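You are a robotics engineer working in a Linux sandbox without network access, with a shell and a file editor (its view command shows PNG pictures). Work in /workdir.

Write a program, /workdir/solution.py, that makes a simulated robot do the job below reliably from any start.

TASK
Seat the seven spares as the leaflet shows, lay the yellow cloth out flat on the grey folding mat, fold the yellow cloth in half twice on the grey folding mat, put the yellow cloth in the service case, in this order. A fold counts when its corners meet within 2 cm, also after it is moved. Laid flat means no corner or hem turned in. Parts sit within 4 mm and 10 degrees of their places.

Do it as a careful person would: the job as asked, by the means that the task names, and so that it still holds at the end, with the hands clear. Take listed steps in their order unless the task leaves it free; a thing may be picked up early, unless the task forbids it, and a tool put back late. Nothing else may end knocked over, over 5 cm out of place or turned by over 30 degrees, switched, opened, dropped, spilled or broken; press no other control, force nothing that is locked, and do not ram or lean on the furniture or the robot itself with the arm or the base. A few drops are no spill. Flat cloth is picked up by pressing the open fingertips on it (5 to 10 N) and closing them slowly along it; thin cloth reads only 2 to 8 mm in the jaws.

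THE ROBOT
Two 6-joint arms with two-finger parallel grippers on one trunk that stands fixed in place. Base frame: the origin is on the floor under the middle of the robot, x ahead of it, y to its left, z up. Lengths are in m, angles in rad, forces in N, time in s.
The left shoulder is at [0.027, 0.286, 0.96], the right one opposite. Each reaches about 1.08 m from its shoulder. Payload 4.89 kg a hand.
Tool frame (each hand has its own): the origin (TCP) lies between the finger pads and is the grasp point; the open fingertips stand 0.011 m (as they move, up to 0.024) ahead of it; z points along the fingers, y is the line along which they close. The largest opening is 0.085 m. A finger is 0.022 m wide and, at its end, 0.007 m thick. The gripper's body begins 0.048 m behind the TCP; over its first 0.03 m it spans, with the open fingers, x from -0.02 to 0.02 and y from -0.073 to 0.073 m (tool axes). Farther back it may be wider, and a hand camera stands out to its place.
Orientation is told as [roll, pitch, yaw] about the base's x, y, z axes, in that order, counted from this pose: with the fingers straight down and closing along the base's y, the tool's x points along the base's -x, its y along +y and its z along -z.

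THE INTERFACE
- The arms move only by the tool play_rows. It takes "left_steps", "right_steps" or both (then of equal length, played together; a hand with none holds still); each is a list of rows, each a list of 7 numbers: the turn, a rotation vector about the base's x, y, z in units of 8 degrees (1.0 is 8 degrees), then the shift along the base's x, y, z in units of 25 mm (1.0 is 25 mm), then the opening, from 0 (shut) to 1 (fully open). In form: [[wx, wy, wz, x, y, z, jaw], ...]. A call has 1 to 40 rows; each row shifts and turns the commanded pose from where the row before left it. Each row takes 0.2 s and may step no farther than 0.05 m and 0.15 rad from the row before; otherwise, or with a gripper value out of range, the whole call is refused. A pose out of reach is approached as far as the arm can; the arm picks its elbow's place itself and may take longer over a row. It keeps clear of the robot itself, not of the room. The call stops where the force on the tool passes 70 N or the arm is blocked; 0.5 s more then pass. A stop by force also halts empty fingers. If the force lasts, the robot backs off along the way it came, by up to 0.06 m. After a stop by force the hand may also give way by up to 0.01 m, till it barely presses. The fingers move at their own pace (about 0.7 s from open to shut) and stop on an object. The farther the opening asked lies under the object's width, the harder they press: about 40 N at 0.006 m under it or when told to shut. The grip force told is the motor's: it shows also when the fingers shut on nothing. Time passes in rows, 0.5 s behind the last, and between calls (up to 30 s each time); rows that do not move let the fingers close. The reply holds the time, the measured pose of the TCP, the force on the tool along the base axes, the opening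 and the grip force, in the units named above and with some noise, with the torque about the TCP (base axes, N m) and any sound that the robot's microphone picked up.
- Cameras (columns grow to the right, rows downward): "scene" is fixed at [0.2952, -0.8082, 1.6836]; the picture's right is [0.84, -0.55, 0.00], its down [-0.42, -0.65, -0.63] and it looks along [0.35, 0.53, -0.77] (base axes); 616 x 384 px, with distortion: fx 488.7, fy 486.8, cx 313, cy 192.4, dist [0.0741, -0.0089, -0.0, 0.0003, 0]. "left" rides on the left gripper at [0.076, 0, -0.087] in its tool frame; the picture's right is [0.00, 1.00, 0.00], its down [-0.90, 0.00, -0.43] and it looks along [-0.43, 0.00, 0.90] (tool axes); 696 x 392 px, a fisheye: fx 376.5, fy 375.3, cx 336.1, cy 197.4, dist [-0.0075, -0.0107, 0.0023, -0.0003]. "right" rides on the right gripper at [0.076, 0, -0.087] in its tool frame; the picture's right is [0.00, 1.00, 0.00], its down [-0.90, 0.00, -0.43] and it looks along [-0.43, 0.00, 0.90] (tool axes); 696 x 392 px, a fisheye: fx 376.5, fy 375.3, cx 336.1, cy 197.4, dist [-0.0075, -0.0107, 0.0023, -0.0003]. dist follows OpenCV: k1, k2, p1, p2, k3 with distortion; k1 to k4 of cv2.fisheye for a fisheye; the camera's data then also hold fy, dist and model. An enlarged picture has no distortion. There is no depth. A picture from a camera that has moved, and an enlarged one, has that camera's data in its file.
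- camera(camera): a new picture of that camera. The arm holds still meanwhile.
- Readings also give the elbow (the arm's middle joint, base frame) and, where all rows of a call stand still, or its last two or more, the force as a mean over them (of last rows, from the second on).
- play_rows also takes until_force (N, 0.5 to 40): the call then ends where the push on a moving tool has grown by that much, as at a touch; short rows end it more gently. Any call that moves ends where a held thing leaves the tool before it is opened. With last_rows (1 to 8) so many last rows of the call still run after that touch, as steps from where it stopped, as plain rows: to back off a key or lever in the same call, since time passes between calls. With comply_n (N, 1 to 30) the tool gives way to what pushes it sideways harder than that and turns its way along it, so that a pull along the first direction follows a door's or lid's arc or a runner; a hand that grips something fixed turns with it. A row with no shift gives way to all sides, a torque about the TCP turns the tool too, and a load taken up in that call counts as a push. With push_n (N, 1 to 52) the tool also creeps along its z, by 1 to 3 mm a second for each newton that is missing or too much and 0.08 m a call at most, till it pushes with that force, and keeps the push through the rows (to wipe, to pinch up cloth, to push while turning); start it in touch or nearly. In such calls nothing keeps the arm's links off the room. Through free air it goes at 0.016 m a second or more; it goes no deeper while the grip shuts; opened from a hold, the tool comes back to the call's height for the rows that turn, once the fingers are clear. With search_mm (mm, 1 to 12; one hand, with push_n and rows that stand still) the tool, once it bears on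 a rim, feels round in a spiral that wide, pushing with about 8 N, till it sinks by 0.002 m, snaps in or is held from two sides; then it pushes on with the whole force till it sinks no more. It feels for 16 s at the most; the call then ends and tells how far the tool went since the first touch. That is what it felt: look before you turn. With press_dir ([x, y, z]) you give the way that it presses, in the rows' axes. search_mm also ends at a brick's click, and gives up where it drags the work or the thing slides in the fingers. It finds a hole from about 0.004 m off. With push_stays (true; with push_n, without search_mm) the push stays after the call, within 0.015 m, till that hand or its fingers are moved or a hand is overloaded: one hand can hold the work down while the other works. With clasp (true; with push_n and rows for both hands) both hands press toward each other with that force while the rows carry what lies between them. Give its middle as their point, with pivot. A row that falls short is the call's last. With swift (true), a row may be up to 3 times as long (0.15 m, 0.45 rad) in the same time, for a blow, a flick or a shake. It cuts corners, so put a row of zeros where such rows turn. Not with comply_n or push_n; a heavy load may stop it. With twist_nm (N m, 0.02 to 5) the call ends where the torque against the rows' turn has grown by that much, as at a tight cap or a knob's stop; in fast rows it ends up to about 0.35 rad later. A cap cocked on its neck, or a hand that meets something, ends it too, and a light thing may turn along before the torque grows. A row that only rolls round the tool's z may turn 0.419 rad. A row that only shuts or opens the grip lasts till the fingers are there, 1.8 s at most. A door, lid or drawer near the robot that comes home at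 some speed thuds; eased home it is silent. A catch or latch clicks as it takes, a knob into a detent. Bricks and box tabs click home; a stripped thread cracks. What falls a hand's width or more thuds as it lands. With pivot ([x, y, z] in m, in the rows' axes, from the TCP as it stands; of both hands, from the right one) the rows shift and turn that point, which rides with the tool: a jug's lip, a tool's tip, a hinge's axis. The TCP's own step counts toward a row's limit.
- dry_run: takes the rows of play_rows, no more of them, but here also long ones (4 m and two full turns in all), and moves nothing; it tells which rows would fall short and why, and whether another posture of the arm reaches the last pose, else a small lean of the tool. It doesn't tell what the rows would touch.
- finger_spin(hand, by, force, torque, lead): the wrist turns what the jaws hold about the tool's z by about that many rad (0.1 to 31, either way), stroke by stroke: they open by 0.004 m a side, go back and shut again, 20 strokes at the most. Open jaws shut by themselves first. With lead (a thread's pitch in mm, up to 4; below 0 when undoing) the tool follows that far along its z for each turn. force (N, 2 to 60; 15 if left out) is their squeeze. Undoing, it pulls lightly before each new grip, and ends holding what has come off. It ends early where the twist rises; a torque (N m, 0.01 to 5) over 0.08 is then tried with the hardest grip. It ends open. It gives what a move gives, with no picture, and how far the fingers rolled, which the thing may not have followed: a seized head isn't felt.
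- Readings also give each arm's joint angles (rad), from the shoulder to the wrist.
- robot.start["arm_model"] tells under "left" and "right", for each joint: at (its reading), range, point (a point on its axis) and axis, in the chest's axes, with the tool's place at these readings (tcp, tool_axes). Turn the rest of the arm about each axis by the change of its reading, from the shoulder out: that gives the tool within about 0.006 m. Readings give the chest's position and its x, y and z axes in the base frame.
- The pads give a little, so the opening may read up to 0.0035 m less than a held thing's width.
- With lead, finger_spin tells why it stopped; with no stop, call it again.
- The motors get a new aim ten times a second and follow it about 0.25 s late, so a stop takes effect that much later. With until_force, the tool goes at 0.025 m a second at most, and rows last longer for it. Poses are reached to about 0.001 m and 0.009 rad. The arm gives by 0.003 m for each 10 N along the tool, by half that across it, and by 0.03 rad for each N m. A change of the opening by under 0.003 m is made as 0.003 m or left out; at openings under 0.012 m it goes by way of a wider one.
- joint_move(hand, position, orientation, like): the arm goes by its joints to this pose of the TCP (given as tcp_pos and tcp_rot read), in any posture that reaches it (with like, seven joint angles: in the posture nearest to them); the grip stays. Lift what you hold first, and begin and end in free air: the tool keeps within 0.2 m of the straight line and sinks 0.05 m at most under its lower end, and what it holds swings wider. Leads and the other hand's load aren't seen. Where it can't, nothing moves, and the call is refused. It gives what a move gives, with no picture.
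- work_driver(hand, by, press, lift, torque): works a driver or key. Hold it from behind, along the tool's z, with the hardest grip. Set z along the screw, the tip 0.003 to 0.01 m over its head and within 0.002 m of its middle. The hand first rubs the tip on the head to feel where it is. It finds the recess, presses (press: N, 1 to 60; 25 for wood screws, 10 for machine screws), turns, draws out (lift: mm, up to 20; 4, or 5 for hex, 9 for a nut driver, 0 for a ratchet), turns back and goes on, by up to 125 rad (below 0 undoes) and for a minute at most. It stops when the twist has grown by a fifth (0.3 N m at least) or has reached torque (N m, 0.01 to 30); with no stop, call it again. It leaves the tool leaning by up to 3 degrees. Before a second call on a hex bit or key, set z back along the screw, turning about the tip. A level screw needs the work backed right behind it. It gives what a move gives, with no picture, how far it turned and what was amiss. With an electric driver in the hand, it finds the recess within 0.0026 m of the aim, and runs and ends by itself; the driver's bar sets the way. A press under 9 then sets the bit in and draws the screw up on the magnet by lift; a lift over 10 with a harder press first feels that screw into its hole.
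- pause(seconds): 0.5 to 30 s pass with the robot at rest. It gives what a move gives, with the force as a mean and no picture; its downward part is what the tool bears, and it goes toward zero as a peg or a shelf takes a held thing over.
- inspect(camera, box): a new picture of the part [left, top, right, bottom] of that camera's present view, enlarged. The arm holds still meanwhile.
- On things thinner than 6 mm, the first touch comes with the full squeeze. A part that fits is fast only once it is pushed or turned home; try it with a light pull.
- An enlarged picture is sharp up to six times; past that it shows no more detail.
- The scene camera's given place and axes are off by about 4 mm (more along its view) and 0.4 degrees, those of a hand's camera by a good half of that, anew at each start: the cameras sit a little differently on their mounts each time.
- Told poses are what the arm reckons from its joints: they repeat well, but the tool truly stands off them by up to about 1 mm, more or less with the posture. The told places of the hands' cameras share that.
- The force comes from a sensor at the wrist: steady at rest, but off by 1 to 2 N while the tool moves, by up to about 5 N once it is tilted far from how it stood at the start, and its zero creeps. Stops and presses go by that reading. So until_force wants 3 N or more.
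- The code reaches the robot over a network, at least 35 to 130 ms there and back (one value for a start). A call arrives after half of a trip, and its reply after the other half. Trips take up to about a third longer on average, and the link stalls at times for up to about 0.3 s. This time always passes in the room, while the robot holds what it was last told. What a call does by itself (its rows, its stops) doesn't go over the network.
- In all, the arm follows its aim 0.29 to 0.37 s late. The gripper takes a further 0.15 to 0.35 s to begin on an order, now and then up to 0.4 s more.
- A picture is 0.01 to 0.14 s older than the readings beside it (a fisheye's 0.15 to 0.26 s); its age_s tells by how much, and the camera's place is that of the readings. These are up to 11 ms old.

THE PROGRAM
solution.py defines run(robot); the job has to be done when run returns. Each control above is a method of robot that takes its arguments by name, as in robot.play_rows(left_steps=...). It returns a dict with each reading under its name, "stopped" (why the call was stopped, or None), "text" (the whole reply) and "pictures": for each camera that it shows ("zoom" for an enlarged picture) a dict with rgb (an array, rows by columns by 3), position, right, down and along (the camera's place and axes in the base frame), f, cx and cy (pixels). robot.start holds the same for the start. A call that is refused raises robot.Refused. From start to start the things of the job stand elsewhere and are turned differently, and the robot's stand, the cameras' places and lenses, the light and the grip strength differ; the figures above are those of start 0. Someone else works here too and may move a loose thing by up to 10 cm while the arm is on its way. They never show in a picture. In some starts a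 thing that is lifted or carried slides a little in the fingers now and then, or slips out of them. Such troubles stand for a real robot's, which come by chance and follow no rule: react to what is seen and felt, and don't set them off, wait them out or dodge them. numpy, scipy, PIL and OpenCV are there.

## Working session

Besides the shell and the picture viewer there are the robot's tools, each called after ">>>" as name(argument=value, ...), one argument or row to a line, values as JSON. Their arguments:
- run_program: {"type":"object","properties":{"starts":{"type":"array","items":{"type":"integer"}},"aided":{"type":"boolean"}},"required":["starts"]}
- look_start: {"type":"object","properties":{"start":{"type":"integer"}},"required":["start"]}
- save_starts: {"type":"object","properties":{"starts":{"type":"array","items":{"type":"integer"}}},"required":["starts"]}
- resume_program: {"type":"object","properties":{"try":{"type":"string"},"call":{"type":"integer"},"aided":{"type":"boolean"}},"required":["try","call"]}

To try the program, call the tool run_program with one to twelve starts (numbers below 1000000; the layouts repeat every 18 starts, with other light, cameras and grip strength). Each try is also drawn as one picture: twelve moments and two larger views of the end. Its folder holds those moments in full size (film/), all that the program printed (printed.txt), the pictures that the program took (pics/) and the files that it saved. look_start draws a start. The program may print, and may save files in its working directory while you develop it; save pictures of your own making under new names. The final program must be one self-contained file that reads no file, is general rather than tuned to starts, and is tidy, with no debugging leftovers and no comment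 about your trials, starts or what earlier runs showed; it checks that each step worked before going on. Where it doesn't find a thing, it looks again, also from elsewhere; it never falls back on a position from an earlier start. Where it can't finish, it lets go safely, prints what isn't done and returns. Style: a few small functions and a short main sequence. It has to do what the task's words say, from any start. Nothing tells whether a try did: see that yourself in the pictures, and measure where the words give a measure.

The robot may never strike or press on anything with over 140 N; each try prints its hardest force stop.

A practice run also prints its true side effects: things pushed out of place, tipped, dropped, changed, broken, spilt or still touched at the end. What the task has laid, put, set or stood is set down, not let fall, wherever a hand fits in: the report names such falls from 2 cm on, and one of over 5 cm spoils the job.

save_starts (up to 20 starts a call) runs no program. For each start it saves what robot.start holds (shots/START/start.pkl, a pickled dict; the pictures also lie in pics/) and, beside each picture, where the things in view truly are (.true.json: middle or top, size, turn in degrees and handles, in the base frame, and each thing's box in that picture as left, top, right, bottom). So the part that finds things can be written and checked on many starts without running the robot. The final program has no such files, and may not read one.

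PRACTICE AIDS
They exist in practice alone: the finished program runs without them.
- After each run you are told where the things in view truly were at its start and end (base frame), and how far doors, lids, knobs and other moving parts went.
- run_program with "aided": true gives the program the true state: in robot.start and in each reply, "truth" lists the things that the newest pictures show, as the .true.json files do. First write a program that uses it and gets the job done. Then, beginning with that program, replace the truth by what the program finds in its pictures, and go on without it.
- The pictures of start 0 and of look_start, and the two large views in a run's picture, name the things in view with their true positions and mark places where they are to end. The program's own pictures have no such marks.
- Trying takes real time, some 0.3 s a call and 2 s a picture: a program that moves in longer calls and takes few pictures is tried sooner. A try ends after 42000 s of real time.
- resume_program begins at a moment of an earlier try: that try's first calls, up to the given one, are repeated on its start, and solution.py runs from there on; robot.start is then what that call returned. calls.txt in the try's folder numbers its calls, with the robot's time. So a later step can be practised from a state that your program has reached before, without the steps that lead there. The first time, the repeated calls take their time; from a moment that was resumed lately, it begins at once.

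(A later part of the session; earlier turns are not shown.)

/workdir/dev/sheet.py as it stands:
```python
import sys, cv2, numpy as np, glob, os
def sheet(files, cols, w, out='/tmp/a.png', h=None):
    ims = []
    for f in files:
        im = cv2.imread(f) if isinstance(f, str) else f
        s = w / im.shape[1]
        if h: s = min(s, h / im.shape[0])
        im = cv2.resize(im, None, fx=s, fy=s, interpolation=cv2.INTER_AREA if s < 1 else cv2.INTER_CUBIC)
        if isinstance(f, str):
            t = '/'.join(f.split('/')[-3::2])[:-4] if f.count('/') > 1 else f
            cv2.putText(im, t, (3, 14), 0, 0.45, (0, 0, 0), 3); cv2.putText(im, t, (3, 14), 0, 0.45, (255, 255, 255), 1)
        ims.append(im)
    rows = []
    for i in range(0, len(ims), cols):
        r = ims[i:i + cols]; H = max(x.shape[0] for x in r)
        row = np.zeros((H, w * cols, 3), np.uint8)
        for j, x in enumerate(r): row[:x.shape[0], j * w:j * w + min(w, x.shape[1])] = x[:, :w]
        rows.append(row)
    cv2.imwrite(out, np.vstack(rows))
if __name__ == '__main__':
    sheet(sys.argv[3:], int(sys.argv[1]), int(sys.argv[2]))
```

>>> run_program(
  starts=[1,5,15,17],
  aided=true,
)

```text
start 1: the program ran to its end; ended at 95 s after 36 calls; force stops 0; side effects: sk cloth is still touched; picture: runs/006_start1/film.png
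truly, at the start (base frame, m): oil bottle middle [0.94, -0.318, 0.782], turned -106.0 degrees; grease pot middle [0.653, -0.298, 0.762], turned 153.0 degrees; filter cartridge middle [0.619, -0.382, 0.764], turned -80.0 degrees; spare relay middle [0.674, -0.489, 0.762], turned -115.0 degrees; shock absorber middle [0.721, -0.434, 0.77], turned 25.0 degrees; suction cup middle [0.855, -0.425, 0.761], turned -136.0 degrees; suction cup middle [0.769, -0.311, 0.761], turned -42.0 degrees; yellow cloth middle [0.759, 0.424, 0.756], its own corners [[0.757, 0.506, 0.741], [0.727, 0.438, 0.742], [0.779, 0.29, 0.743], [0.815, 0.422, 0.741]], 22% lying open; grey folding mat top [0.788, 0.143, 0.742], turned -90.0 degrees; case top [0.711, -0.15, 0.744], turned -90.0 degrees; service case middle [0.77, -0.15, 0.752], turned -90.0 degrees
truly, at the end (base frame, m): oil bottle middle [0.94, -0.318, 0.782], turned -106.0 degrees; grease pot middle [0.653, -0.298, 0.762], turned 153.0 degrees; filter cartridge middle [0.619, -0.382, 0.764], turned -80.0 degrees; spare relay middle [0.674, -0.489, 0.762], turned -115.0 degrees; shock absorber middle [0.721, -0.434, 0.77], turned 25.0 degrees; suction cup middle [0.855, -0.425, 0.761], turned -136.0 degrees; suction cup middle [0.769, -0.311, 0.761], turned -42.0 degrees; yellow cloth middle [0.731, 0.238, 0.749], its own corners [[0.762, 0.427, 0.765], [0.748, 0.188, 0.745], [0.759, 0.057, 0.743], [0.627, 0.214, 0.743]], 43% lying open; grey folding mat top [0.788, 0.143, 0.742], turned -90.0 degrees; case top [0.711, -0.15, 0.744], turned -90.0 degrees; yellow plug middle [0.762, 0.814, 0.747], turned -90.0 degrees; service case middle [0.77, -0.15, 0.752], turned -90.0 degrees
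1.6] g=0
 14    31s(real   68) shut         left p=[0.8429 0.1534 0.7674] w=0.0016 F=[-3.7 -0.5  4.7] g=40
 17    38s(real   95) hang         left p=[ 0.7476 -0.0071  1.1863] w=0.0016 F=[0.1 1.1 0.8] g=39
[[0.748, 0.009, 1.166], [0.758, -0.033, 0.926], [0.745, -0.013, 0.826], [0.764, -0.093, 0.968]]
   survey laid90 area 0.0247 0.33 [[0.748, 0.435, 0.765], [0.758, 0.168, 0.756], [0.751, 0.064, 0.747], [0.758, 0.168, 0.758]]
   tips [(np.float64(0.259), 115, np.float64(0.049)), (np.float64(0.31), 133, np.float64(0.052)), (np.float64(0.347), 95, np.float64(0.004)), (np.float64(0.019), 28, np.float64(0.017))]
 22    54s(real  152) hang         left p=[0.7478 0.2175 1.0132] w=0.0016 F=[-1.4  0.1  0.2] g=39
[[0.725, 0.218, 1.002], [0.754, 0.182, 0.764], [0.764, 0.08, 0.743], [0.789, 0.188, 0.777]]
   survey laid-90 area 0.0171 0.14 [[0.725, 0.218, 1.002], [0.754, 0.182, 0.764], [0.764, 0.08, 0.743], [0.789, 0.188, 0.777]]
   tips [(np.float64(0.136), 104, np.float64(0.002)), (np.float64(0.222), 69, np.float64(0.203)), (np.float64(0.182), 128, np.float64(0.168)), (np.float64(0.173), 64, np.float64(0.162)), (np.float64(0.203), 47, np.float64(0.198)), (np.float64(0.181), 110, np.float64(0.181)), (np.float64(0.127), 9, np.float64(0.123)), (np.float64(0.094), 131, np.float64(0.068))]
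 27    68s(real  205) hang         left p=[ 0.7473 -0.0063  1.1857] w=0.0016 F=[ 0.6  1.4 -1.4] g=39
[[0.769, -0.006, 1.176], [0.746, -0.014, 0.916], [0.756, -0.015, 0.812], [0.71, -0.058, 0.953]]
   survey laid0 area 0.0373 0.47 [[0.768, 0.414, 0.765], [0.713, 0.178, 0.744], [0.832, 0.098, 0.743], [0.683, 0.248, 0.743]]
   tips [(np.float64(0.253), 106, np.float64(0.064)), (np.float64(0.324), 97, np.float64(0.002)), (np.float64(0.007), 105, np.float64(0.012)), (np.float64(0.026), 77, np.float64(0.032))]
 32    84s(real  255) hang         left p=[ 0.7469 -0.0069  1.1863] w=0.0016 F=[ 1.7  1.3 -2.2] g=39
[[0.763, 0.009, 1.184], [0.727, -0.005, 0.919], [0.74, -0.011, 0.807], [0.79, -0.028, 0.945]]
   survey laid45 area 0.0325 0.43 [[0.762, 0.427, 0.765], [0.748, 0.188, 0.745], [0.759, 0.057, 0.743], [0.627, 0.214, 0.743]]
   tips [(np.float64(0.314), 137, np.float64(0.078)), (np.float64(0.355), 97, np.float64(0.002)), (np.float64(0.312), 139, np.float64(0.061)), (np.float64(0.01), 91, np.float64(0.012)), (np.float64(0.017), 35, np.float64(0.008)), (np.float64(0.233), 106, np.float64(0.001))]
 36    95s(real  295) end          left p=[0.7484 0.4142 0.7787] w=0.0016 F=[ 0.   0.2 -0.3] g=39

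start 5: the program ran to its end; ended at 95 s after 36 calls; force stops 0; side effects: sk cloth is still touched; picture: runs/006_start5/film.png
truly, at the start (base frame, m): oil bottle middle [0.745, -0.353, 0.782], turned -79.0 degrees; grease pot middle [0.556, -0.467, 0.762], turned -44.0 degrees; filter cartridge middle [0.623, -0.359, 0.764], turned -164.0 degrees; spare relay middle [0.72, -0.419, 0.762], turned -159.0 degrees; shock absorber middle [0.656, -0.448, 0.77], turned -2.0 degrees; suction cup middle [0.812, -0.382, 0.761], turned -62.0 degrees; suction cup middle [0.687, -0.347, 0.761], turned 118.0 degrees; yellow cloth middle [0.692, 0.316, 0.759], its own corners [[0.726, 0.387, 0.741], [0.675, 0.313, 0.742], [0.617, 0.207, 0.743], [0.639, 0.377, 0.745]], 27% lying open; grey folding mat top [0.688, 0.093, 0.742], turned -90.0 degrees; case top [0.611, -0.2, 0.744], turned -90.0 degrees; service case middle [0.67, -0.2, 0.752], turned -90.0 degrees; leaflet middle [0.985, -0.148, 0.873], turned -90.0 degrees
truly, at the end (base frame, m): oil bottle middle [0.745, -0.353, 0.782], turned -79.0 degrees; grease pot middle [0.556, -0.467, 0.762], turned -44.0 degrees; filter cartridge middle [0.623, -0.359, 0.764], turned -164.0 degrees; spare relay middle [0.72, -0.419, 0.762], turned -159.0 degrees; shock absorber middle [0.656, -0.448, 0.77], turned -2.0 degrees; suction cup middle [0.812, -0.382, 0.761], turned -62.0 degrees; suction cup middle [0.687, -0.347, 0.761], turned 118.0 degrees; yellow cloth middle [0.619, 0.179, 0.751], its own corners [[0.661, 0.376, 0.755], [0.615, 0.113, 0.743], [0.642, 0.0, 0.751], [0.634, 0.157, 0.743]], 41% lying open; grey folding mat top [0.688, 0.093, 0.742], turned -90.0 degrees; case top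 [0.611, -0.2, 0.744], turned -90.0 degrees; service case middle [0.67, -0.2, 0.752], turned -90.0 degrees
        left p=[0.5935 0.0033 1.0616] w=0.0015 F=[-0.5  0.8 -0.8] g=41
[[0.578, 0.01, 1.038], [0.606, -0.046, 0.796], [0.612, 0.12, 0.743], [0.663, -0.06, 0.837]]
   survey laid90 area 0.0245 0.13 [[0.58, 0.016, 1.036], [0.604, -0.035, 0.796], [0.612, 0.119, 0.743], [0.657, -0.062, 0.838]]
   tips [(np.float64(0.041), 91, np.float64(0.015)), (np.float64(0.092), 138, np.float64(0.017)), (np.float64(0.105), 0, np.float64(0.043)), (np.float64(0.116), 61, np.float64(0.036)), (np.float64(0.252), 15, np.float64(0.196)), (np.float64(0.247), 29, np.float64(0.188)), (np.float64(0.236), 123, np.float64(0.17)), (np.float64(0.204), 76, np.float64(0.115)), (np.float64(0.195), 75, np.float64(0.1)), (np.float64(0.109), 132, np.float64(0.01)), (np.float64(0.107), 81, np.float64(0.04))]
 22    52s(real  124) hang         left p=[ 0.6482 -0.0565  1.1857] w=0.0015 F=[-1.1  0.  -0.3] g=41
[[0.648, -0.074, 1.162], [0.679, -0.021, 0.914], [0.589, -0.05, 0.822], [0.698, -0.07, 0.958]]
   survey laid-90 area 0.0243 0.34 [[0.648, 0.346, 0.756], [0.663, 0.166, 0.743], [0.641, 0.05, 0.749], [0.592, 0.239, 0.743]]
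   tips [(np.float64(0.251), 133, np.float64(0.092)), (np.float64(0.316), 108, np.float64(0.002)), (np.float64(0.278), 120, np.float64(0.067)), (np.float64(0.015), 72, np.float64(0.026)), (np.float64(0.002), 98, np.float64(0.02)), (np.float64(0.023), 67, np.float64(0.039))]
 27    66s(real  174) hang         left p=[ 0.6476 -0.057   1.1861] w=0.0015 F=[-0.7  0.3  0. ] g=41
[[0.666, -0.057, 1.162], [0.639, -0.051, 0.915], [0.664, -0.121, 0.826], [0.646, -0.017, 0.954]]
   survey laid0 area 0.0295 0.4 [[0.666, 0.364, 0.755], [0.622, 0.13, 0.743], [0.625, 0.013, 0.749], [0.622, 0.195, 0.743]]
   tips [(np.float64(0.355), 104, np.float64(0.003)), (np.float64(0.313), 124, np.float64(0.065)), (np.float64(0.014), 85, np.float64(0.025))]
 32    83s(real  223) hang         left p=[ 0.648  -0.0571  1.1865] w=0.0015 F=[-0.2  0.2 -0.9] g=41
[[0.661, -0.044, 1.163], [0.609, -0.091, 0.929], [0.67, -0.126, 0.824], [0.631, -0.031, 0.958]]
   survey laid45 area 0.0309 0.41 [[0.661, 0.376, 0.755], [0.615, 0.113, 0.743], [0.642, -0.001, 0.751], [0.634, 0.157, 0.743]]
   tips [(np.float64(0.289), 137, np.float64(0.071)), (np.float64(0.367), 106, np.float64(0.003)), (np.float64(0.323), 119, np.float64(0.066)), (np.float64(0.015), 105, np.float64(0.021)), (np.float64(0.006), 73, np.float64(0.016))]
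 36    95s(real  257) end          left p=[0.6481 0.3638 0.7789] w=0.0015 F=[-0.7 -0.1 -0.2] g=41

start 15: the program ran to its end; ended at 100 s after 36 calls; force stops 0; side effects: sk cloth is still touched; picture: runs/006_start15/film.png
truly, at the start (base frame, m): oil bottle middle [0.71, -0.474, 0.782], turned 166.0 degrees; grease pot middle [0.831, -0.489, 0.762], turned 71.0 degrees; filter cartridge middle [0.586, -0.5, 0.764], turned -41.0 degrees; spare relay middle [0.639, -0.533, 0.762], turned -82.0 degrees; shock absorber middle [0.861, -0.587, 0.77], turned 22.0 degrees; suction cup middle [0.515, -0.566, 0.761], turned 69.0 degrees; suction cup middle [0.702, -0.641, 0.761], turned 84.0 degrees; yellow cloth middle [0.691, 0.24, 0.758], its own corners [[0.68, 0.316, 0.741], [0.675, 0.236, 0.741], [0.702, 0.107, 0.743], [0.612, 0.228, 0.741]], 24% lying open; grey folding mat top [0.688, -0.007, 0.742], turned -90.0 degrees; case top [0.611, -0.3, 0.744], turned -90.0 degrees
truly, at the end (base frame, m): oil bottle middle [0.71, -0.474, 0.782], turned 166.0 degrees; grease pot middle [0.831, -0.489, 0.762], turned 71.0 degrees; filter cartridge middle [0.586, -0.5, 0.764], turned -41.0 degrees; spare relay middle [0.639, -0.533, 0.762], turned -82.0 degrees; shock absorber middle [0.861, -0.587, 0.77], turned 22.0 degrees; suction cup middle [0.515, -0.566, 0.761], turned 69.0 degrees; suction cup middle [0.702, -0.641, 0.761], turned 84.0 degrees; yellow cloth middle [0.63, 0.078, 0.751], its own corners [[0.659, 0.275, 0.761], [0.698, 0.032, 0.743], [0.62, -0.102, 0.743], [0.621, 0.037, 0.743]], 45% lying open; grey folding mat top [0.688, -0.007, 0.742], turned -90.0 degrees; case top [0.611, -0.3, 0.744], turned -90.0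 degrees; service case middle [0.67, -0.3, 0.752], turned -90.0 degrees
    29s(real   53) touch        left p=[ 0.6777 -0.0132  0.7667] w=0.0304 F=[-0.2 -0.3  1.4] g=0
 14    32s(real   60) shut         left p=[ 0.6777 -0.0134  0.7671] w=0.0020 F=[-0.7  0.1  4.3] g=34
 17    39s(real   82) hang         left p=[ 0.6472 -0.1576  1.1849] w=0.0020 F=[ 0.5  0.5 -1.4] g=35
[[0.648, -0.149, 1.162], [0.71, -0.239, 0.95], [0.611, -0.256, 0.83], [0.668, -0.171, 0.938]]
   survey laid90 area 0.0342 0.47 [[0.648, 0.279, 0.76], [0.67, 0.061, 0.745], [0.637, -0.11, 0.748], [0.626, 0.056, 0.743]]
   tips [(np.float64(0.263), 131, np.float64(0.073)), (np.float64(0.374), 103, np.float64(0.002)), (np.float64(0.197), 138, np.float64(0.054)), (np.float64(0.01), 43, np.float64(0.019))]
 22    55s(real  126) hang         left p=[0.648  0.0944 0.991 ] w=0.0020 F=[-0.1  0.   0. ] g=34
[[0.632, 0.097, 0.975], [0.673, 0.11, 0.746], [0.635, -0.095, 0.747], [0.643, 0.066, 0.743]]
   survey laid-90 area 0.0273 0.27 [[0.632, 0.097, 0.975], [0.673, 0.112, 0.746], [0.635, -0.095, 0.747], [0.645, 0.067, 0.743]]
   tips [(np.float64(0.19), 101, np.float64(0.0)), (np.float64(0.14), 137, np.float64(0.071)), (np.float64(0.177), 54, np.float64(0.147)), (np.float64(0.128), 121, np.float64(0.098)), (np.float64(0.085), 115, np.float64(0.071))]
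 27    70s(real  163) hang         left p=[ 0.6483 -0.1576  1.1863] w=0.0020 F=[-0.9  0.8 -0.1] g=35
[[0.668, -0.157, 1.172], [0.69, -0.213, 0.938], [0.575, -0.148, 0.817], [0.62, -0.171, 0.93]]
   survey laid0 area 0.0299 0.41 [[0.663, 0.264, 0.76], [0.668, 0.03, 0.743], [0.569, -0.074, 0.743], [0.624, 0.051, 0.762]]
   tips [(np.float64(0.346), 99, np.float64(0.0)), (np.float64(0.242), 113, np.float64(0.011)), (np.float64(0.009), 121, np.float64(0.011)), (np.float64(0.008), 60, np.float64(0.018)), (np.float64(0.023), 130, np.float64(0.038))]
 32    87s(real  204) hang         left p=[ 0.6471 -0.1229  1.16  ] w=0.0020 F=[-0.2  0.6 -0.5] g=35
[[0.658, -0.113, 1.141], [0.64, -0.061, 0.929], [0.646, -0.18, 0.793], [0.638, -0.119, 0.906]]
   survey laid45 area 0.0325 0.45 [[0.659, 0.275, 0.761], [0.698, 0.032, 0.743], [0.62, -0.103, 0.743], [0.621, 0.037, 0.743]]
   tips [(np.float64(0.268), 100, np.float64(0.071)), (np.float64(0.327), 135, np.float64(0.061)), (np.float64(0.368), 105, np.float64(0.0)), (np.float64(0.346), 139, np.float64(0.033)), (np.float64(0.257), 112, np.float64(0.023)), (np.float64(0.004), 97, np.float64(0.02))]
 36   100s(real  240) end          left p=[0.6478 0.2639 0.7795] w=0.0020 F=[-0.4 -0.3  0.2] g=35

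start 17: the program ran to its end; ended at 103 s after 36 calls; force stops 0; side effects: sk cloth is still touched; picture: runs/006_start17/film.png
truly, at the start (base frame, m): oil bottle middle [0.477, -0.294, 0.782], turned -4.0 degrees; grease pot middle [0.381, -0.353, 0.762], turned -58.0 degrees; filter cartridge middle [0.485, -0.496, 0.764], turned 82.0 degrees; spare relay middle [0.562, -0.474, 0.762], turned 3.0 degrees; shock absorber middle [0.65, -0.379, 0.77], turned -166.0 degrees; suction cup middle [0.568, -0.39, 0.761], turned 111.0 degrees; suction cup middle [0.623, -0.282, 0.761], turned -71.0 degrees; yellow cloth middle [0.442, 0.478, 0.756], its own corners [[0.406, 0.552, 0.741], [0.406, 0.464, 0.743], [0.455, 0.348, 0.741], [0.505, 0.466, 0.747]], 23% lying open; grey folding mat top [0.488, 0.143, 0.742], turned -90.0 degrees; case top [0.411, -0.15, 0.744], turned -90.0 degrees; service case middle [0.47, -0.15, 0.752], turned -90.0 degrees; leaflet middle [0.81, -0.159, 0.873], turned -91.0 degrees
truly, at the end (base frame, m): oil bottle middle [0.477, -0.294, 0.782], turned -4.0 degrees; grease pot middle [0.381, -0.353, 0.762], turned -58.0 degrees; filter cartridge middle [0.485, -0.496, 0.764], turned 82.0 degrees; spare relay middle [0.562, -0.474, 0.762], turned 3.0 degrees; shock absorber middle [0.65, -0.379, 0.77], turned -166.0 degrees; suction cup middle [0.568, -0.39, 0.761], turned 111.0 degrees; suction cup middle [0.623, -0.282, 0.761], turned -71.0 degrees; yellow cloth middle [0.429, 0.23, 0.752], its own corners [[0.454, 0.419, 0.764], [0.331, 0.193, 0.748], [0.374, 0.062, 0.754], [0.391, 0.204, 0.753]], 37% lying open; grey folding mat top [0.488, 0.143, 0.742], turned -90.0 degrees; case top [0.411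, -0.15, 0.744], turned -90.0 degrees; service case middle [0.47, -0.15, 0.752], turned -90.0 degrees
  0.1  1.2] g=0
 14    38s(real   78) shut         left p=[0.5389 0.1436 0.7674] w=0.0024 F=[-0.8  0.5  4.5] g=21
 17    46s(real  102) hang         left p=[ 0.4483 -0.0059  1.1847] w=0.0020 F=[ 0.5  0.1 -0.9] g=20
[[0.447, 0.006, 1.169], [0.465, -0.034, 0.93], [0.472, 0.005, 0.817], [0.432, -0.125, 0.943]]
   survey laid90 area 0.0314 0.4 [[0.448, 0.424, 0.764], [0.378, 0.19, 0.751], [0.54, 0.064, 0.749], [0.386, 0.199, 0.743]]
   tips [(np.float64(0.237), 119, np.float64(0.004)), (np.float64(0.364), 98, np.float64(0.004)), (np.float64(0.016), 25, np.float64(0.016)), (np.float64(0.008), 110, np.float64(0.018))]
 22    61s(real  146) hang         left p=[0.4483 0.2331 1.0016] w=0.0020 F=[-0.2  0.1 -0.1] g=21
[[0.437, 0.235, 0.986], [0.468, 0.119, 0.789], [0.547, 0.076, 0.749], [0.434, 0.156, 0.757]]
   survey laid-90 area 0.0203 0.18 [[0.438, 0.235, 0.987], [0.52, 0.18, 0.77], [0.548, 0.075, 0.748], [0.435, 0.157, 0.758]]
   tips [(np.float64(0.079), 109, np.float64(0.003)), (np.float64(0.188), 94, np.float64(0.003)), (np.float64(0.18), 104, np.float64(0.142)), (np.float64(0.154), 115, np.float64(0.137)), (np.float64(0.044), 122, np.float64(0.039))]
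 27    75s(real  184) hang         left p=[ 0.4482 -0.0062  1.1849] w=0.0020 F=[-0.1  0.  -0.4] g=21
[[0.457, -0.006, 1.17], [0.423, -0.036, 0.927], [0.432, -0.077, 0.82], [0.342, 0.017, 0.938]]
   survey laid0 area 0.0264 0.34 [[0.457, 0.413, 0.764], [0.363, 0.186, 0.748], [0.428, 0.067, 0.752], [0.394, 0.175, 0.743]]
   tips [(np.float64(0.245), 111, np.float64(0.003)), (np.float64(0.35), 85, np.float64(0.003)), (np.float64(0.275), 118, np.float64(0.116)), (np.float64(0.009), 55, np.float64(0.015)), (np.float64(0.007), 28, np.float64(0.014)), (np.float64(0.021), 124, np.float64(0.03))]
 32    90s(real  223) hang         left p=[ 0.4479 -0.0067  1.1862] w=0.0020 F=[ 0.3  0.2 -0.5] g=21
[[0.453, 0.0, 1.171], [0.447, -0.079, 0.929], [0.437, -0.089, 0.82], [0.36, -0.067, 0.937]]
   survey laid45 area 0.0287 0.37 [[0.454, 0.42, 0.764], [0.331, 0.193, 0.748], [0.374, 0.062, 0.754], [0.391, 0.204, 0.753]]
   tips [(np.float64(0.253), 114, np.float64(0.003)), (np.float64(0.361), 57, np.float64(0.002)), (np.float64(0.29), 127, np.float64(0.121)), (np.float64(0.005), 105, np.float64(0.01)), (np.float64(0.008), 105, np.float64(0.015)), (np.float64(0.025), 128, np.float64(0.033)), (np.float64(0.038), 51, np.float64(0.046))]
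 36   102s(real  255) end          left p=[0.4483 0.4134 0.7792] w=0.0020 F=[-0.1 -0.6 -0.2] g=20
```

```bash
cd /workdir; python3 dev/sheet.py 5 380 $(for s in 1 5 15 17; do ls runs/006_start$s/sv*.png | tail -n +2; done)
```

```text
(no output)
```

View /tmp/a.png

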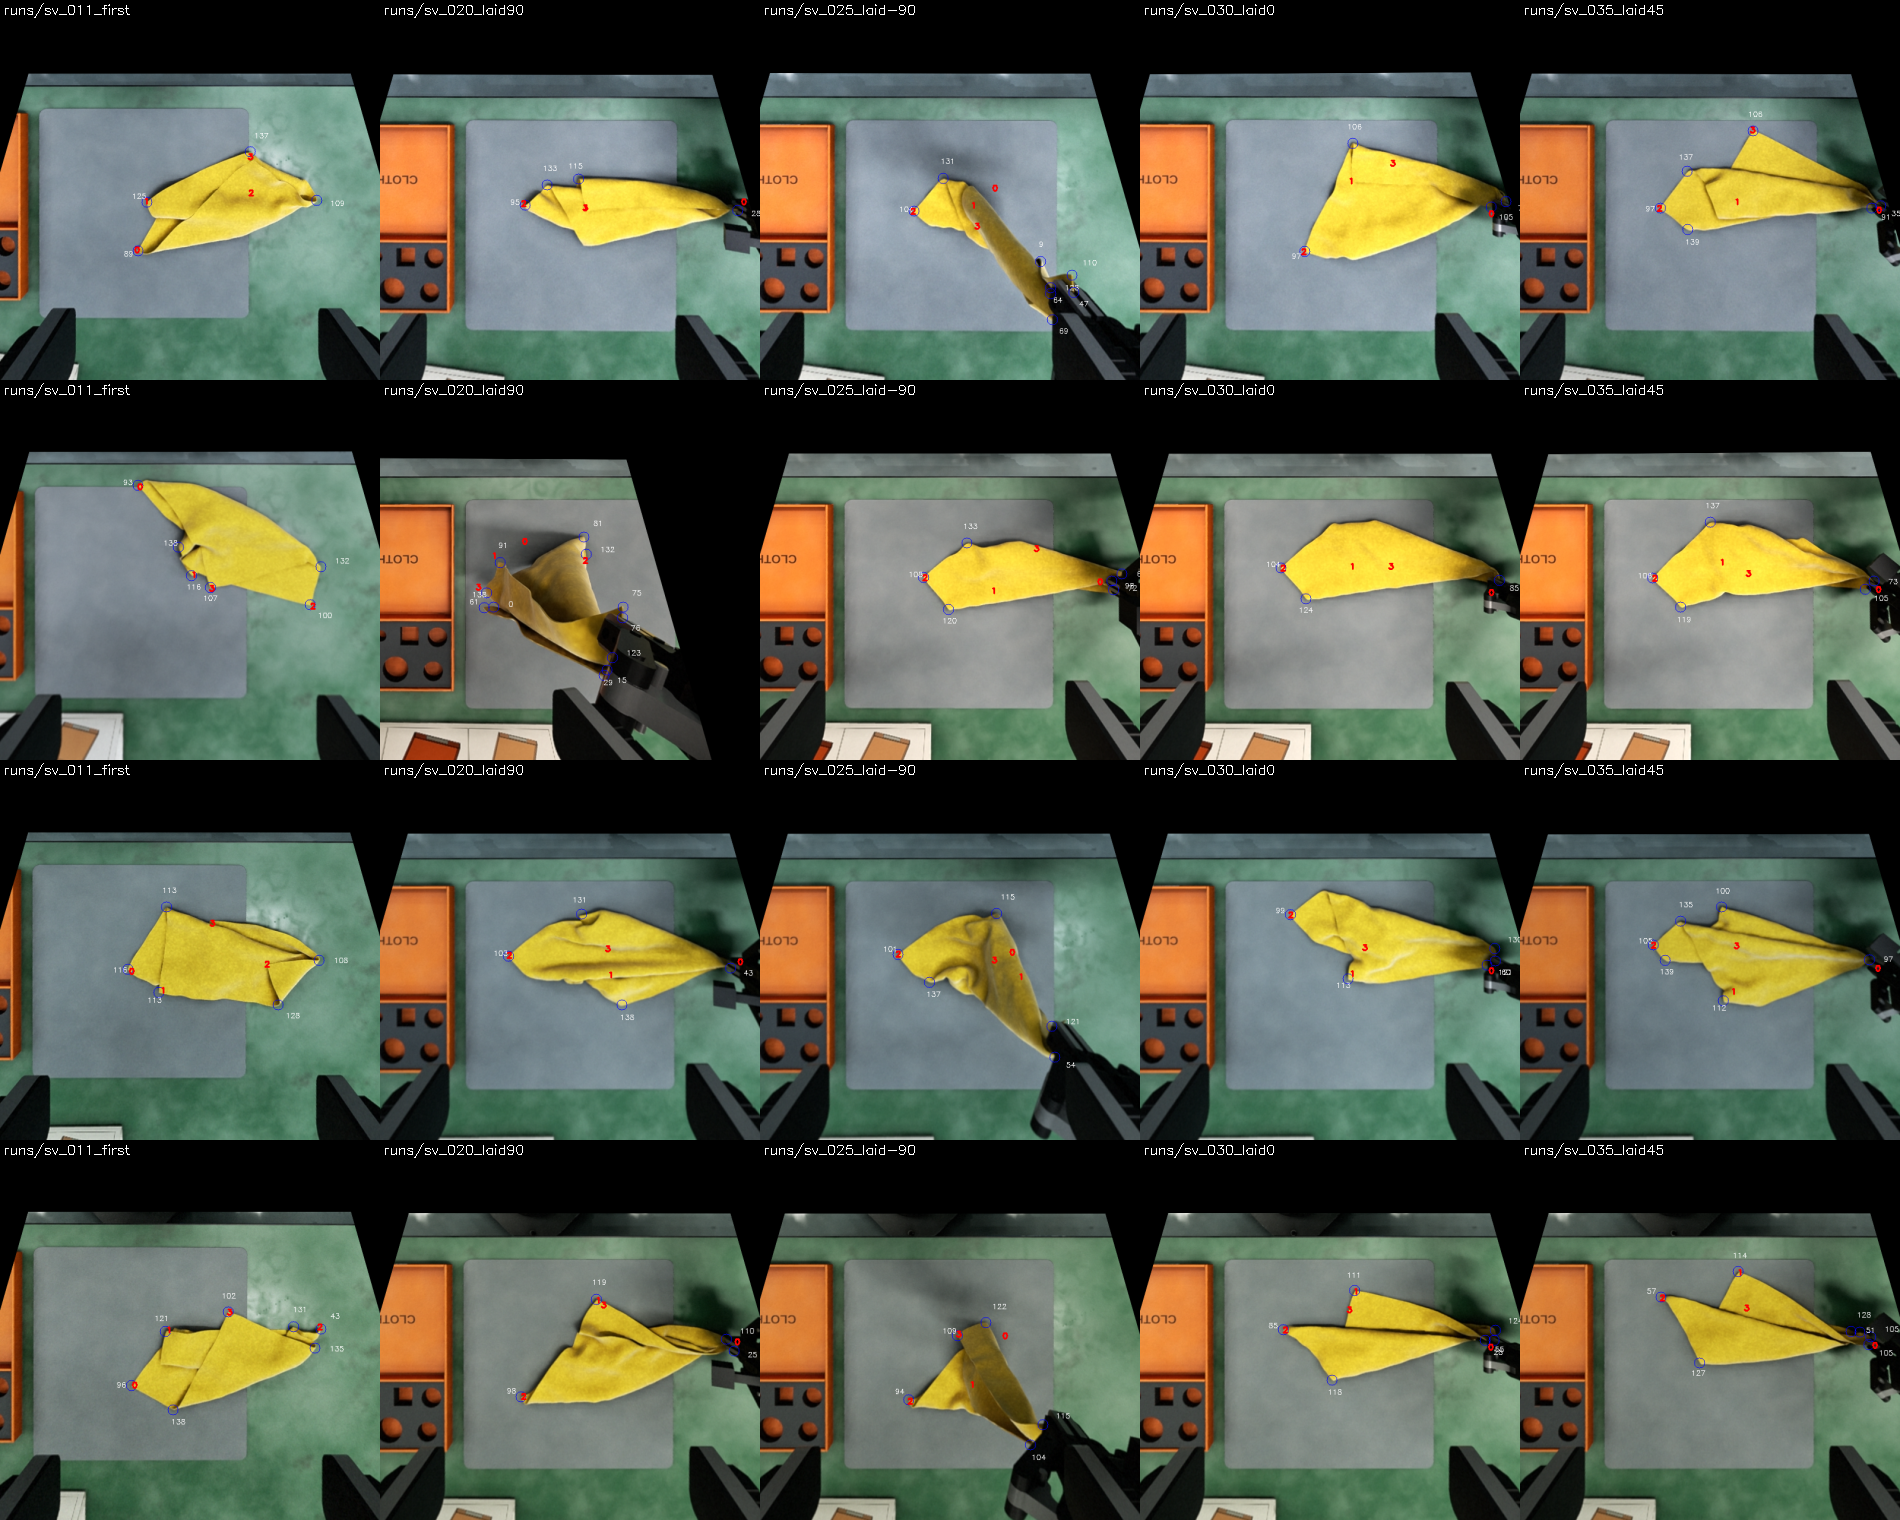

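```bash
cd /workdir; grep -h stopped runs/006_start*/printed.txt | grep -v "changed by as much" | cut -c1-330; head -12 runs/006_start17/printed.txt | cut -c1-150; python3 dev/sheet.py 4 480 $(for s in 1 5 15 17; do ls runs/006_start$s/pics/*left.png | tail -n 1; done)
```

```text
   survey heap area 0.0183 0.23 [[0.406, 0.552, 0.741], [0.406, 0.464, 0.743], [0.455, 0.348, 0.741], [0.505, 0.466, 0.747]]
  stopped: stopped in row 4 (left hand): the force on the tool changed by as much as was asked; the commanded pose now lies on the row's line, as far 
  5     9s(real    8) touch        left p=[0.4617 0.3662 0.765 ] w=0.0304 F=[-0.5 -0.1  1.4] g=0
  6    17s(real   31) shut         left p=[0.4611 0.3656 0.7657] w=0.0028 F=[-0.3  0.   1.8] g=4
  7    20s(real   41) hang         left p=[0.4476 0.073  1.1142] w=0.0028 F=[ 0.   0.4 -0.4] g=4
[[0.516, 0.062, 0.798], [0.43, 0.059, 0.847], [0.429, 0.072, 1.093], [0.435, 0.016, 0.977]]
   survey first area 0.0295 0.37 [[0.541, 0.129, 0.745], [0.448, 0.187, 0.753], [0.443, 0.441, 0.75], [0.418, 0.289, 0.743]]
  stopped: stopped in row 3 (left hand): the force on the tool changed by as much as was asked; the commanded pose now lies on the row's line, as far 
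 13    35s(real   68) touch        left p=[0.5384 0.1436 0.7671] w=0.0295 F=[-0.1  0.1  1.2] g=0
 14    38s(real   78) shut         left p=[0.5389 0.1436 0.7674] w=0.0024 F=[-0.8  0.5  4.5] g=21
 17    46s(real  102) hang         left p=[ 0.4483 -0.0059  1.1847] w=0.0020 F=[ 0.5  0.1 -0.9] g=20
[[0.447, 0.006, 1.169], [0.465, -0.034, 0.93], [0.472, 0.005, 0.817], [0.432, -0.125, 0.943]]
```

View /tmp/a.png

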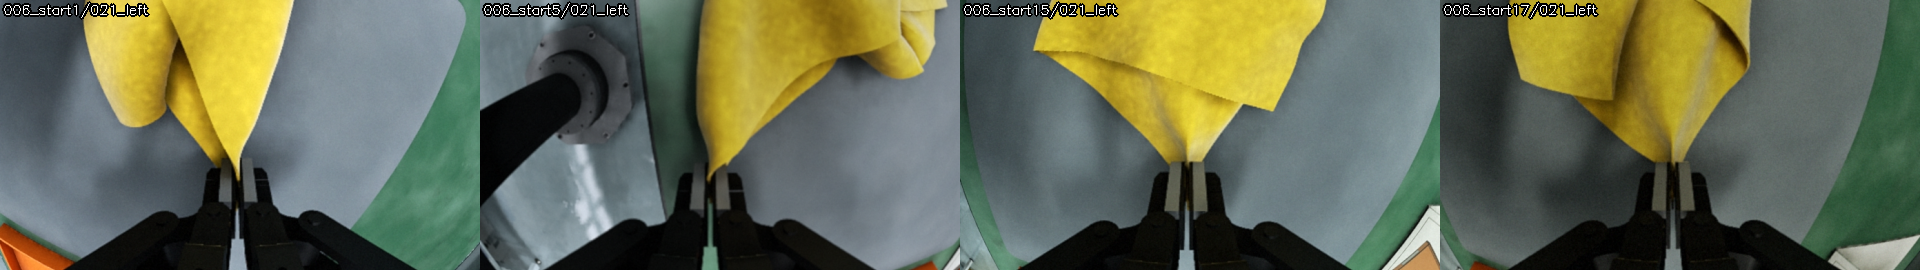

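```bash
cd /workdir; cat > dev/lib1.py <<'EOF'
import numpy as np, cv2, pickle, time
from scipy.spatial.transform import Rotation as Rot

HANDS = ('left', 'right')
DOWN = np.diag([-1., 1., -1.])
BASE = {'left': np.array([0.06, 0.42, 0.96]), 'right': np.array([0.06, -0.42, 0.96])}
OPEN = 0.085
T0 = time.time()
def log(*a):
    with open('log.txt', 'a') as f: print(*a, file=f)
np.set_printoptions(precision=4, suppress=True, linewidth=200)

def axes(yaw, pitch=0., roll=0.):
    return Rot.from_euler('xyz', [roll, -pitch, yaw], degrees=True).as_matrix() @ DOWN
def wrap(a, m=360.): return (a + m / 2) % m - m / 2
def heading(v): return float(np.degrees(np.arctan2(v[1], v[0])))
def unit(v): return np.asarray(v, float) / (np.linalg.norm(v) + 1e-12)
def along(deg): return np.array([np.cos(np.radians(deg)), np.sin(np.radians(deg))])
def tip_ahead(w): return float(np.interp(w, [0, 0.02, 0.04, 0.06, 0.085], [0.0245, 0.024, 0.022, 0.0185, 0.011]))

def extension(h, p, R):
    z = R[:, 2]; W = np.asarray(p) - 0.2421 * z - BASE[h]
    a = np.arctan2(W[1], W[0]) + (1 if h == 'left' else -1) * np.arcsin(0.134 / np.hypot(*W[:2]))
    e = np.array([np.cos(a), np.sin(a), 0.])
    z5 = unit(np.cross(z, [-e[1], e[0], 0.]))
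    V = W - 0.1 * z5 * np.sign(z5 @ e)
    return np.hypot(V @ e, V[2])

def lean(h, p, yaw, pitch=0., level=False):
    """pitch, roll to reach"""
    out = heading(np.asarray(p)[:2] - BASE[h][:2]) - yaw
    c, s = along(out)
    if level: c, s = np.sign(c), 0.
    for d in np.arange(0, 50, 1.):
        if extension(h, p, axes(yaw, pitch + c * d, s * d)) < 0.795: break
    return pitch + c * d, s * d

class Bot:
    def __init__(s, robot):
        s.robot = robot; s.r = robot.start
        if 'left_tcp_pos' not in s.r: s.r = robot.pause(seconds=0.5)
        s.jaw = {h: min(OPEN, s.width(h)) if s.width(h) > 0.008 else 0. for h in HANDS}
        s.n = 0; s.truth = s.r.get('truth')
    def pos(s, h): return np.array(s.r[h + '_tcp_pos'])
    def ang(s, h):
        r, p, y = np.degrees(s.r[h + '_tcp_rot']); return np.array([y, -p, r])
    def force(s, h): return np.array(s.r[h + '_ft_force'])
    def width(s, h): return s.r[h + '_width']
    def rows(s, legs, step):
        hands = [h for h in HANDS if any(h in l for l in legs)]
        cur = {h: np.r_[s.pos(h), s.ang(h), s.jaw[h]] for h in hands}
        rows = {h: [] for h in hands}
        for leg in legs:
            new = {}
            for h in hands:
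                g = leg.get(h, {}); n = cur[h].copy()
                if 'p' in g: n[:3] = g['p']
                if 'by' in g: n[:3] += g['by']
                if 'yaw' in g: n[3] = g['yaw']
                if 'pitch' in g: n[4:6] = g['pitch'], g.get('roll', 0.)
                elif 'p' in g: n[4:6] = lean(h, n[:3], n[3])
                if 'w' in g: n[6] = g['w']
                new[h] = n
            k = leg.get('n') or max(1, int(np.ceil(max(max(np.linalg.norm(new[h][:3] - cur[h][:3]) / leg.get('step', step), np.linalg.norm(new[h][3:6] - cur[h][3:6]) / 7.5) for h in hands))))
            for h in hands:
                q = np.linspace(cur[h], new[h], k + 1)
                for a, b in zip(q, q[1:]):
                    turn = Rot.from_matrix(axes(*b[3:6]) @ axes(*a[3:6]).T).as_rotvec(degrees=True)
                    w = b[6] if leg.get('slow') else new[h][6]
                    rows[h].append([*map(float, turn / 8), *map(float, (b[:3] - a[:3]) / 0.025), float(np.clip(w / OPEN, 0, 1))])
            cur = new
        return rows, cur
    def move(s, *legs, step=0.045, **kw):
        rows, end = s.rows(legs, step)
        for h in end: s.jaw[h] = end[h][6]
        for i in range(0, len(next(iter(rows.values()))), 40):
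            s.r = s.robot.play_rows(**{h + '_steps': v[i:i + 40] for h, v in rows.items()}, **kw); s.n += 1
            s.truth = s.r.get('truth')
            if s.r['stopped']:
                if 'as much as was asked' not in s.r['stopped']: log('  STOPPED', s.r['stopped'])
                return s.r['stopped']
        for h in end:
            if np.linalg.norm(end[h][:3] - s.pos(h)) > 0.008 and 'push_n' not in kw: log('  SHORT', h, end[h], s.pos(h), s.ang(h), [l for l in s.r['text'].split('\n') if not l.startswith(('left_', 'right_', 'chest', 'clock'))])
    def go(s, h, step=0.045, opts={}, **g): return s.move({h: g}, step=step, **opts)
    def cam(s, c):
        r = s.robot.camera(camera=c); s.n += 1; s.truth = r.get('truth'); return r['pictures'][c]
    def zoom(s, c, box):
        r = s.robot.inspect(camera=c, box=[int(b) for b in box]); s.n += 1; s.truth = r.get('truth'); return r['pictures']['zoom']
    def say(s, tag, *hs):
        for h in hs: log('%3d %4.0fs(%4.0f) %-8s %-5s p=%s a=%s w=%.4f F=%s g=%.0f' % (s.n, s.r['clock'], time.time() - T0, tag, h, s.pos(h), s.ang(h).round(), s.width(h), s.force(h), s.r[h + '_finger_force']))
    def thing(s, name):
        return [t for t in s.truth if t['name'] == name][0]

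def project(pic, P):
    P = np.asarray(P, float)
    q = (P - pic['position']) @ np.array([pic['right'], pic['down'], pic['along']]).T
    x, y, z = q[..., 0], q[..., 1], q[..., 2]
    k = pic.get('dist')
    if pic.get('model') == 'fisheye':
        r = np.hypot(x, y) + 1e-12; t = np.arctan2(r, z)
        s = t * (1 + k[0] * t**2 + k[1] * t**4 + k[2] * t**6 + k[3] * t**8) / r
    else:
        s = 1 / np.maximum(z, 1e-6)
        if k is not None:
            r2 = (x * x + y * y) * s * s; s = s * (1 + k[0] * r2 + k[1] * r2 * r2)
    return np.stack([pic['cx'] + pic['f'] * x * s, pic['cy'] + pic.get('fy', pic['f']) * y * s], -1)

class Top:
    def __init__(s, pic, mid, half=0.3, z=0.743, px=0.001):
        s.px = px; s.o = np.array(mid[:2]) - half; n = int(2 * half / px); s.z = z
        X, Y = np.meshgrid(s.o[0] + np.arange(n) * px, s.o[1] + np.arange(n) * px, indexing='ij')
        uv = project(pic, np.dstack([X, Y, np.full_like(X, z)])).astype(np.float32)
        s.rgb = cv2.remap(pic['rgb'], uv[..., 0], uv[..., 1], cv2.INTER_LINEAR)
    def xy(s, cr): return s.o + np.asarray(cr, float)[..., ::-1] * s.px
    def cr(s, xy): return ((np.asarray(xy)[..., :2] - s.o) / s.px)[..., ::-1]

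def yellow(rgb):
    f = cv2.GaussianBlur(rgb.astype(np.float32), (0, 0), 0.8); r, g, b = f[..., 0], f[..., 1], f[..., 2]
    return ((np.minimum(r, g) - b > 0.22 * (r + 10)) & (r > 0.92 * g) & (g > 0.68 * r) & (r > 25)).astype(np.uint8)

def outline(top):
    m = cv2.morphologyEx(yellow(top.rgb), cv2.MORPH_CLOSE, np.ones((3, 3), np.uint8))
    cs, _ = cv2.findContours(m, cv2.RETR_EXTERNAL, cv2.CHAIN_APPROX_NONE)
    P = top.xy(max(cs, key=cv2.contourArea)[:, 0])
    from scipy.ndimage import gaussian_filter1d
    P = gaussian_filter1d(P, 1.0, axis=0, mode='wrap')
    d = np.r_[0, np.cumsum(np.linalg.norm(np.diff(np.vstack([P, P[:1]]), axis=0), axis=1))]
    t = np.arange(0, d[-1], 0.001)
    P = np.stack([np.interp(t, d, np.r_[P[:, k], P[0, k]]) for k in (0, 1)], 1)
    area = 0.5 * np.sum(P[:, 0] * np.roll(P[:, 1], -1) - P[:, 1] * np.roll(P[:, 0], -1))
    return (P if area > 0 else P[::-1]), abs(area)

def line(Q):
    m = Q.mean(0); d = np.linalg.svd(Q - m, full_matrices=False)[2][0]
    d = d * np.sign(d @ (Q[-1] - Q[0]))
    return m, d, np.abs((Q - m) @ [-d[1], d[0]]).max()

def tips(P, k=12):
    a = P - np.roll(P, k, 0); b = np.roll(P, -k, 0) - P; n = len(P)
    turn = np.degrees(np.arctan2(a[:, 0] * b[:, 1] - a[:, 1] * b[:, 0], (a * b).sum(1)))
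    out = []
    for i in range(n):
        if turn[i] > 35 and turn[i] >= turn[np.arange(i - k, i + k + 1) % n].max():
            if out and i - out[-1]['i'] < k: continue
            m1, u, e1 = line(P[(i - np.arange(4, 24)) % n]); m2, v, e2 = line(P[(i + np.arange(4, 24)) % n])
            st = np.linalg.lstsq(np.array([u, -v]).T, m2 - m1, rcond=None)[0]
            apex = m1 + st[0] * u; blunt = np.linalg.norm(apex - P[i])
            out.append(dict(i=i, p=apex if blunt < 0.004 else P[i], angle=np.degrees(np.arccos(np.clip(u @ v, -1, 1))), inward=unit(u + v), u=u, v=v, blunt=blunt, rough=max(e1, e2)))
    return out

def look_pose(h, at, height=0.40):
    p = np.array([at[0] - 0.04, at[1], 0.74 + height])
    while extension(h, p, axes(0, (at[0] - 0.04 - p[0]) * 95)) > 0.79:
        p[:2] -= 0.01 * unit(p[:2] - BASE[h][:2])
    return dict(p=p, yaw=0., pitch=(at[0] - 0.04 - p[0]) * 95, w=OPEN)

def survey(b, h, at, tag='', other=None, hw=200):
    b.move({h: look_pose(h, at), **(other or {})})
    pic = b.zoom(h, [336 - hw, 0, 336 + hw, 392])
    top = Top(pic, at, 0.3, px=0.0006)
    P, area = outline(top)
    tr = b.thing('yellow cloth')
    pickle.dump((pic, tr, at), open('sv_%03d_%s.pkl' % (b.n, tag), 'wb'))
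    im = top.rgb[..., ::-1].copy()
    T = tips(P)
    for t in T: cv2.circle(im, tuple(top.cr(t['p']).astype(int)), 12, (255, 0, 0), 2); cv2.putText(im, '%d' % t['angle'], tuple(top.cr(t['p'] - 0.025 * t['inward']).astype(int) - [15, 0]), 0, 0.9, (255, 255, 255), 2)
    for j, c in enumerate(tr['own_corners']): cv2.putText(im, str(j), tuple(top.cr(c).astype(int) + [-8, 8]), 0, 0.9, (0, 0, 255), 3)
    cv2.imwrite('sv_%03d_%s.jpg' % (b.n, tag), im[100:-100, 50:-50])
    log('   survey', b.n, tag, 'area %.4f' % area, tr['lies_open'], tr['own_corners'])
    return P, area, T, tr

def pinch(b, spots, w=0.03, z=0.742, press=0.0012, high=0.06):
    """spots: hand -> (xy, yaw, pitch)"""
    goal = {}
    for h, (p, yaw, pitch) in spots.items():
        pitch, _ = lean(h, [p[0], p[1], z + high], yaw, pitch, level=True)
        R = axes(yaw, pitch)
        goal[h] = dict(p=np.r_[p[:2], z + 0.011 * abs(R[2, 0])] - R[:, 2] * tip_ahead(w), yaw=yaw, pitch=pitch, w=w)
    up = lambda dz: {h: {**g, 'p': g['p'] + [0, 0, dz]} for h, g in goal.items()}
    b.move(up(high), {**up(0.006), 'step': 0.025})
    for h in goal:
        b.go(h, by=[0, 0, -0.014], step=0.004, opts=dict(until_force=4)); b.say('touch', h)
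    b.move({h: dict(by=[0, 0, -press]) for h in goal}, {**{h: dict(by=[0, 0, 0.0004], w=0.013) for h in goal}, 'n': 3, 'slow': True}, {**{h: dict(by=[0, 0, 0.0002], w=0.) for h in goal}, 'n': 3})
    b.say('shut', *goal)
    return goal
EOF
cat > dev/e4.py <<'EOF'
L = 0.25
def grip_yaw(inward, after=0.):
    y = heading(inward)
    return min((wrap(y, 180) + k for k in (-180, 0, 180)), key=lambda a: max(abs(a), abs(a + after)))

def lay_one(b, mat, length):
    x = mat[0] - 0.03; y = mat[1] - 0.12; top = 0.766 + length
    b.move({'left': dict(by=[0, 0, 0.1])}, {'left': dict(p=[x, y - 0.01, top + 0.02], yaw=0)}, {'left': dict(p=[x, y + length - 0.01, 0.79]), 'step': 0.03}, {'left': dict(p=[x, y + length + 0.01, 0.78])}, step=0.04)
    b.say('laid', 'left')

def lay_two(b, mat, side, known=None):
    """side=+1: hands end far"""
    span = b.pos('left')[:2] - b.pos('right')[:2]; d = np.linalg.norm(span); turn = wrap(90 - heading(span))
    yaw = {h: b.ang(h)[0] + turn for h in HANDS}
    cx = mat[0] - 0.015
    def both(x, d, z, **k): return {**{h: dict(p=[x, mat[1] + s * d / 2, z], yaw=yaw[h]) for h, s in zip(HANDS, (1, -1))}, **k}
    mid = (b.pos('left') + b.pos('right'))[:2] / 2
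    legs = []
    x0 = cx - side * 0.135
    N = max(2, int(abs(turn) / 20))
    for i in range(1, N + 1):
        f = i / N; m = mid + f * (np.array([x0, mat[1]]) - mid); u = along(heading(span) + f * turn) * (d - 0.01) / 2
        legs.append({h: dict(p=[*(m + s * u), 0.78 + 0.29 * min(1, f * 1.3)], yaw=yaw[h] - (1 - f) * turn) for h, s in zip(HANDS, (1, -1))})
    b.move({h: dict(by=[0, 0, 0.03]) for h in HANDS}, *legs, step=0.04); b.say('up', *HANDS)
    st = b.move(both(x0, 0.37, 1.07), step=0.01, until_force=3.5); b.say('taut', *HANDS)
    d = b.pos('left')[1] - b.pos('right')[1]
    log('   span', d, st, b.thing('yellow cloth')['own_corners'])
    d -= 0.008
    b.move(both(x0, d, 1.07), both(x0 + side * 0.005, d, 1.02), both(cx + side * 0.085, d, 0.79), both(cx + side * 0.11, d, 0.77), step=0.025); b.say('laid', *HANDS)
    b.move({**{h: dict(by=[0, 0, -0.0005], w=0.035) for h in HANDS}, 'n': 4, 'slow': True}, {**{h: dict(by=[0, 0, 0.001]) for h in HANDS}, 'n': 2}, {h: dict(by=[0, 0, 0.08]) for h in HANDS})

def cornerness(t): return abs(t['angle'] - 92) / 15 + t['blunt'] / 0.003 + t['rough'] / 0.002

def run(robot):
    b = Bot(robot)
    cl = b.thing('yellow cloth'); mat = np.array(b.thing('grey folding mat')['top'])
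    park = {'right': dict(p=[mat[0] - 0.12, mat[1] - 0.33, 1.0], yaw=0)}
    P, area, T, tr = survey(b, 'left', cl['centre'], 'heap', park)
    t = min(T, key=cornerness)
    pinch(b, {'left': (t['p'] + 0.02 * t['inward'], grip_yaw(t['inward']), 0)})
    lay_one(b, mat, 0.33)
    P, area, T, tr = survey(b, 'right', mat, 'one')
    G = b.pos('left')[:2]
    t = max(T, key=lambda t: np.linalg.norm(t['p'] - G))
    pinch(b, {'right': (t['p'] + 0.02 * t['inward'], grip_yaw(t['inward']), 0)})
    lay_two(b, mat, 1)
    for k in range(4):
        P, area, T, tr = survey(b, 'left', mat, 'two', park)
        if area > 0.0605: break
        cen = P.mean(0); best = []
        for s in T:
            for t in T:
                d = s['p'] - t['p']
                if d[1] <= 0 or np.linalg.norm(d) < 0.17: continue
                best.append((cornerness(s) + cornerness(t) + abs(np.linalg.norm(d) - L) / 0.02, len(best), s, t))
        c, _, s, t = min(best)
        span = s['p'] - t['p']; turn = wrap(90 - heading(span))
        side = 1 if np.cross([*span, 0], [*(cen - t['p']), 0])[2] > 0 else -1
        log('   pair', c, s['p'], t['p'], side, turn)
        pinch(b, {h: (q['p'] + 0.02 * q['inward'], grip_yaw(q['inward'], turn), 0) for h, q in zip(HANDS, (s, t))})
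        lay_two(b, mat, side)
    else:
        survey(b, 'left', mat, 'two', park)
    b.go('left', by=[0, 0, 0.002])
EOF
cat dev/lib1.py dev/e4.py > solution.py
```

```text
(no output)
```

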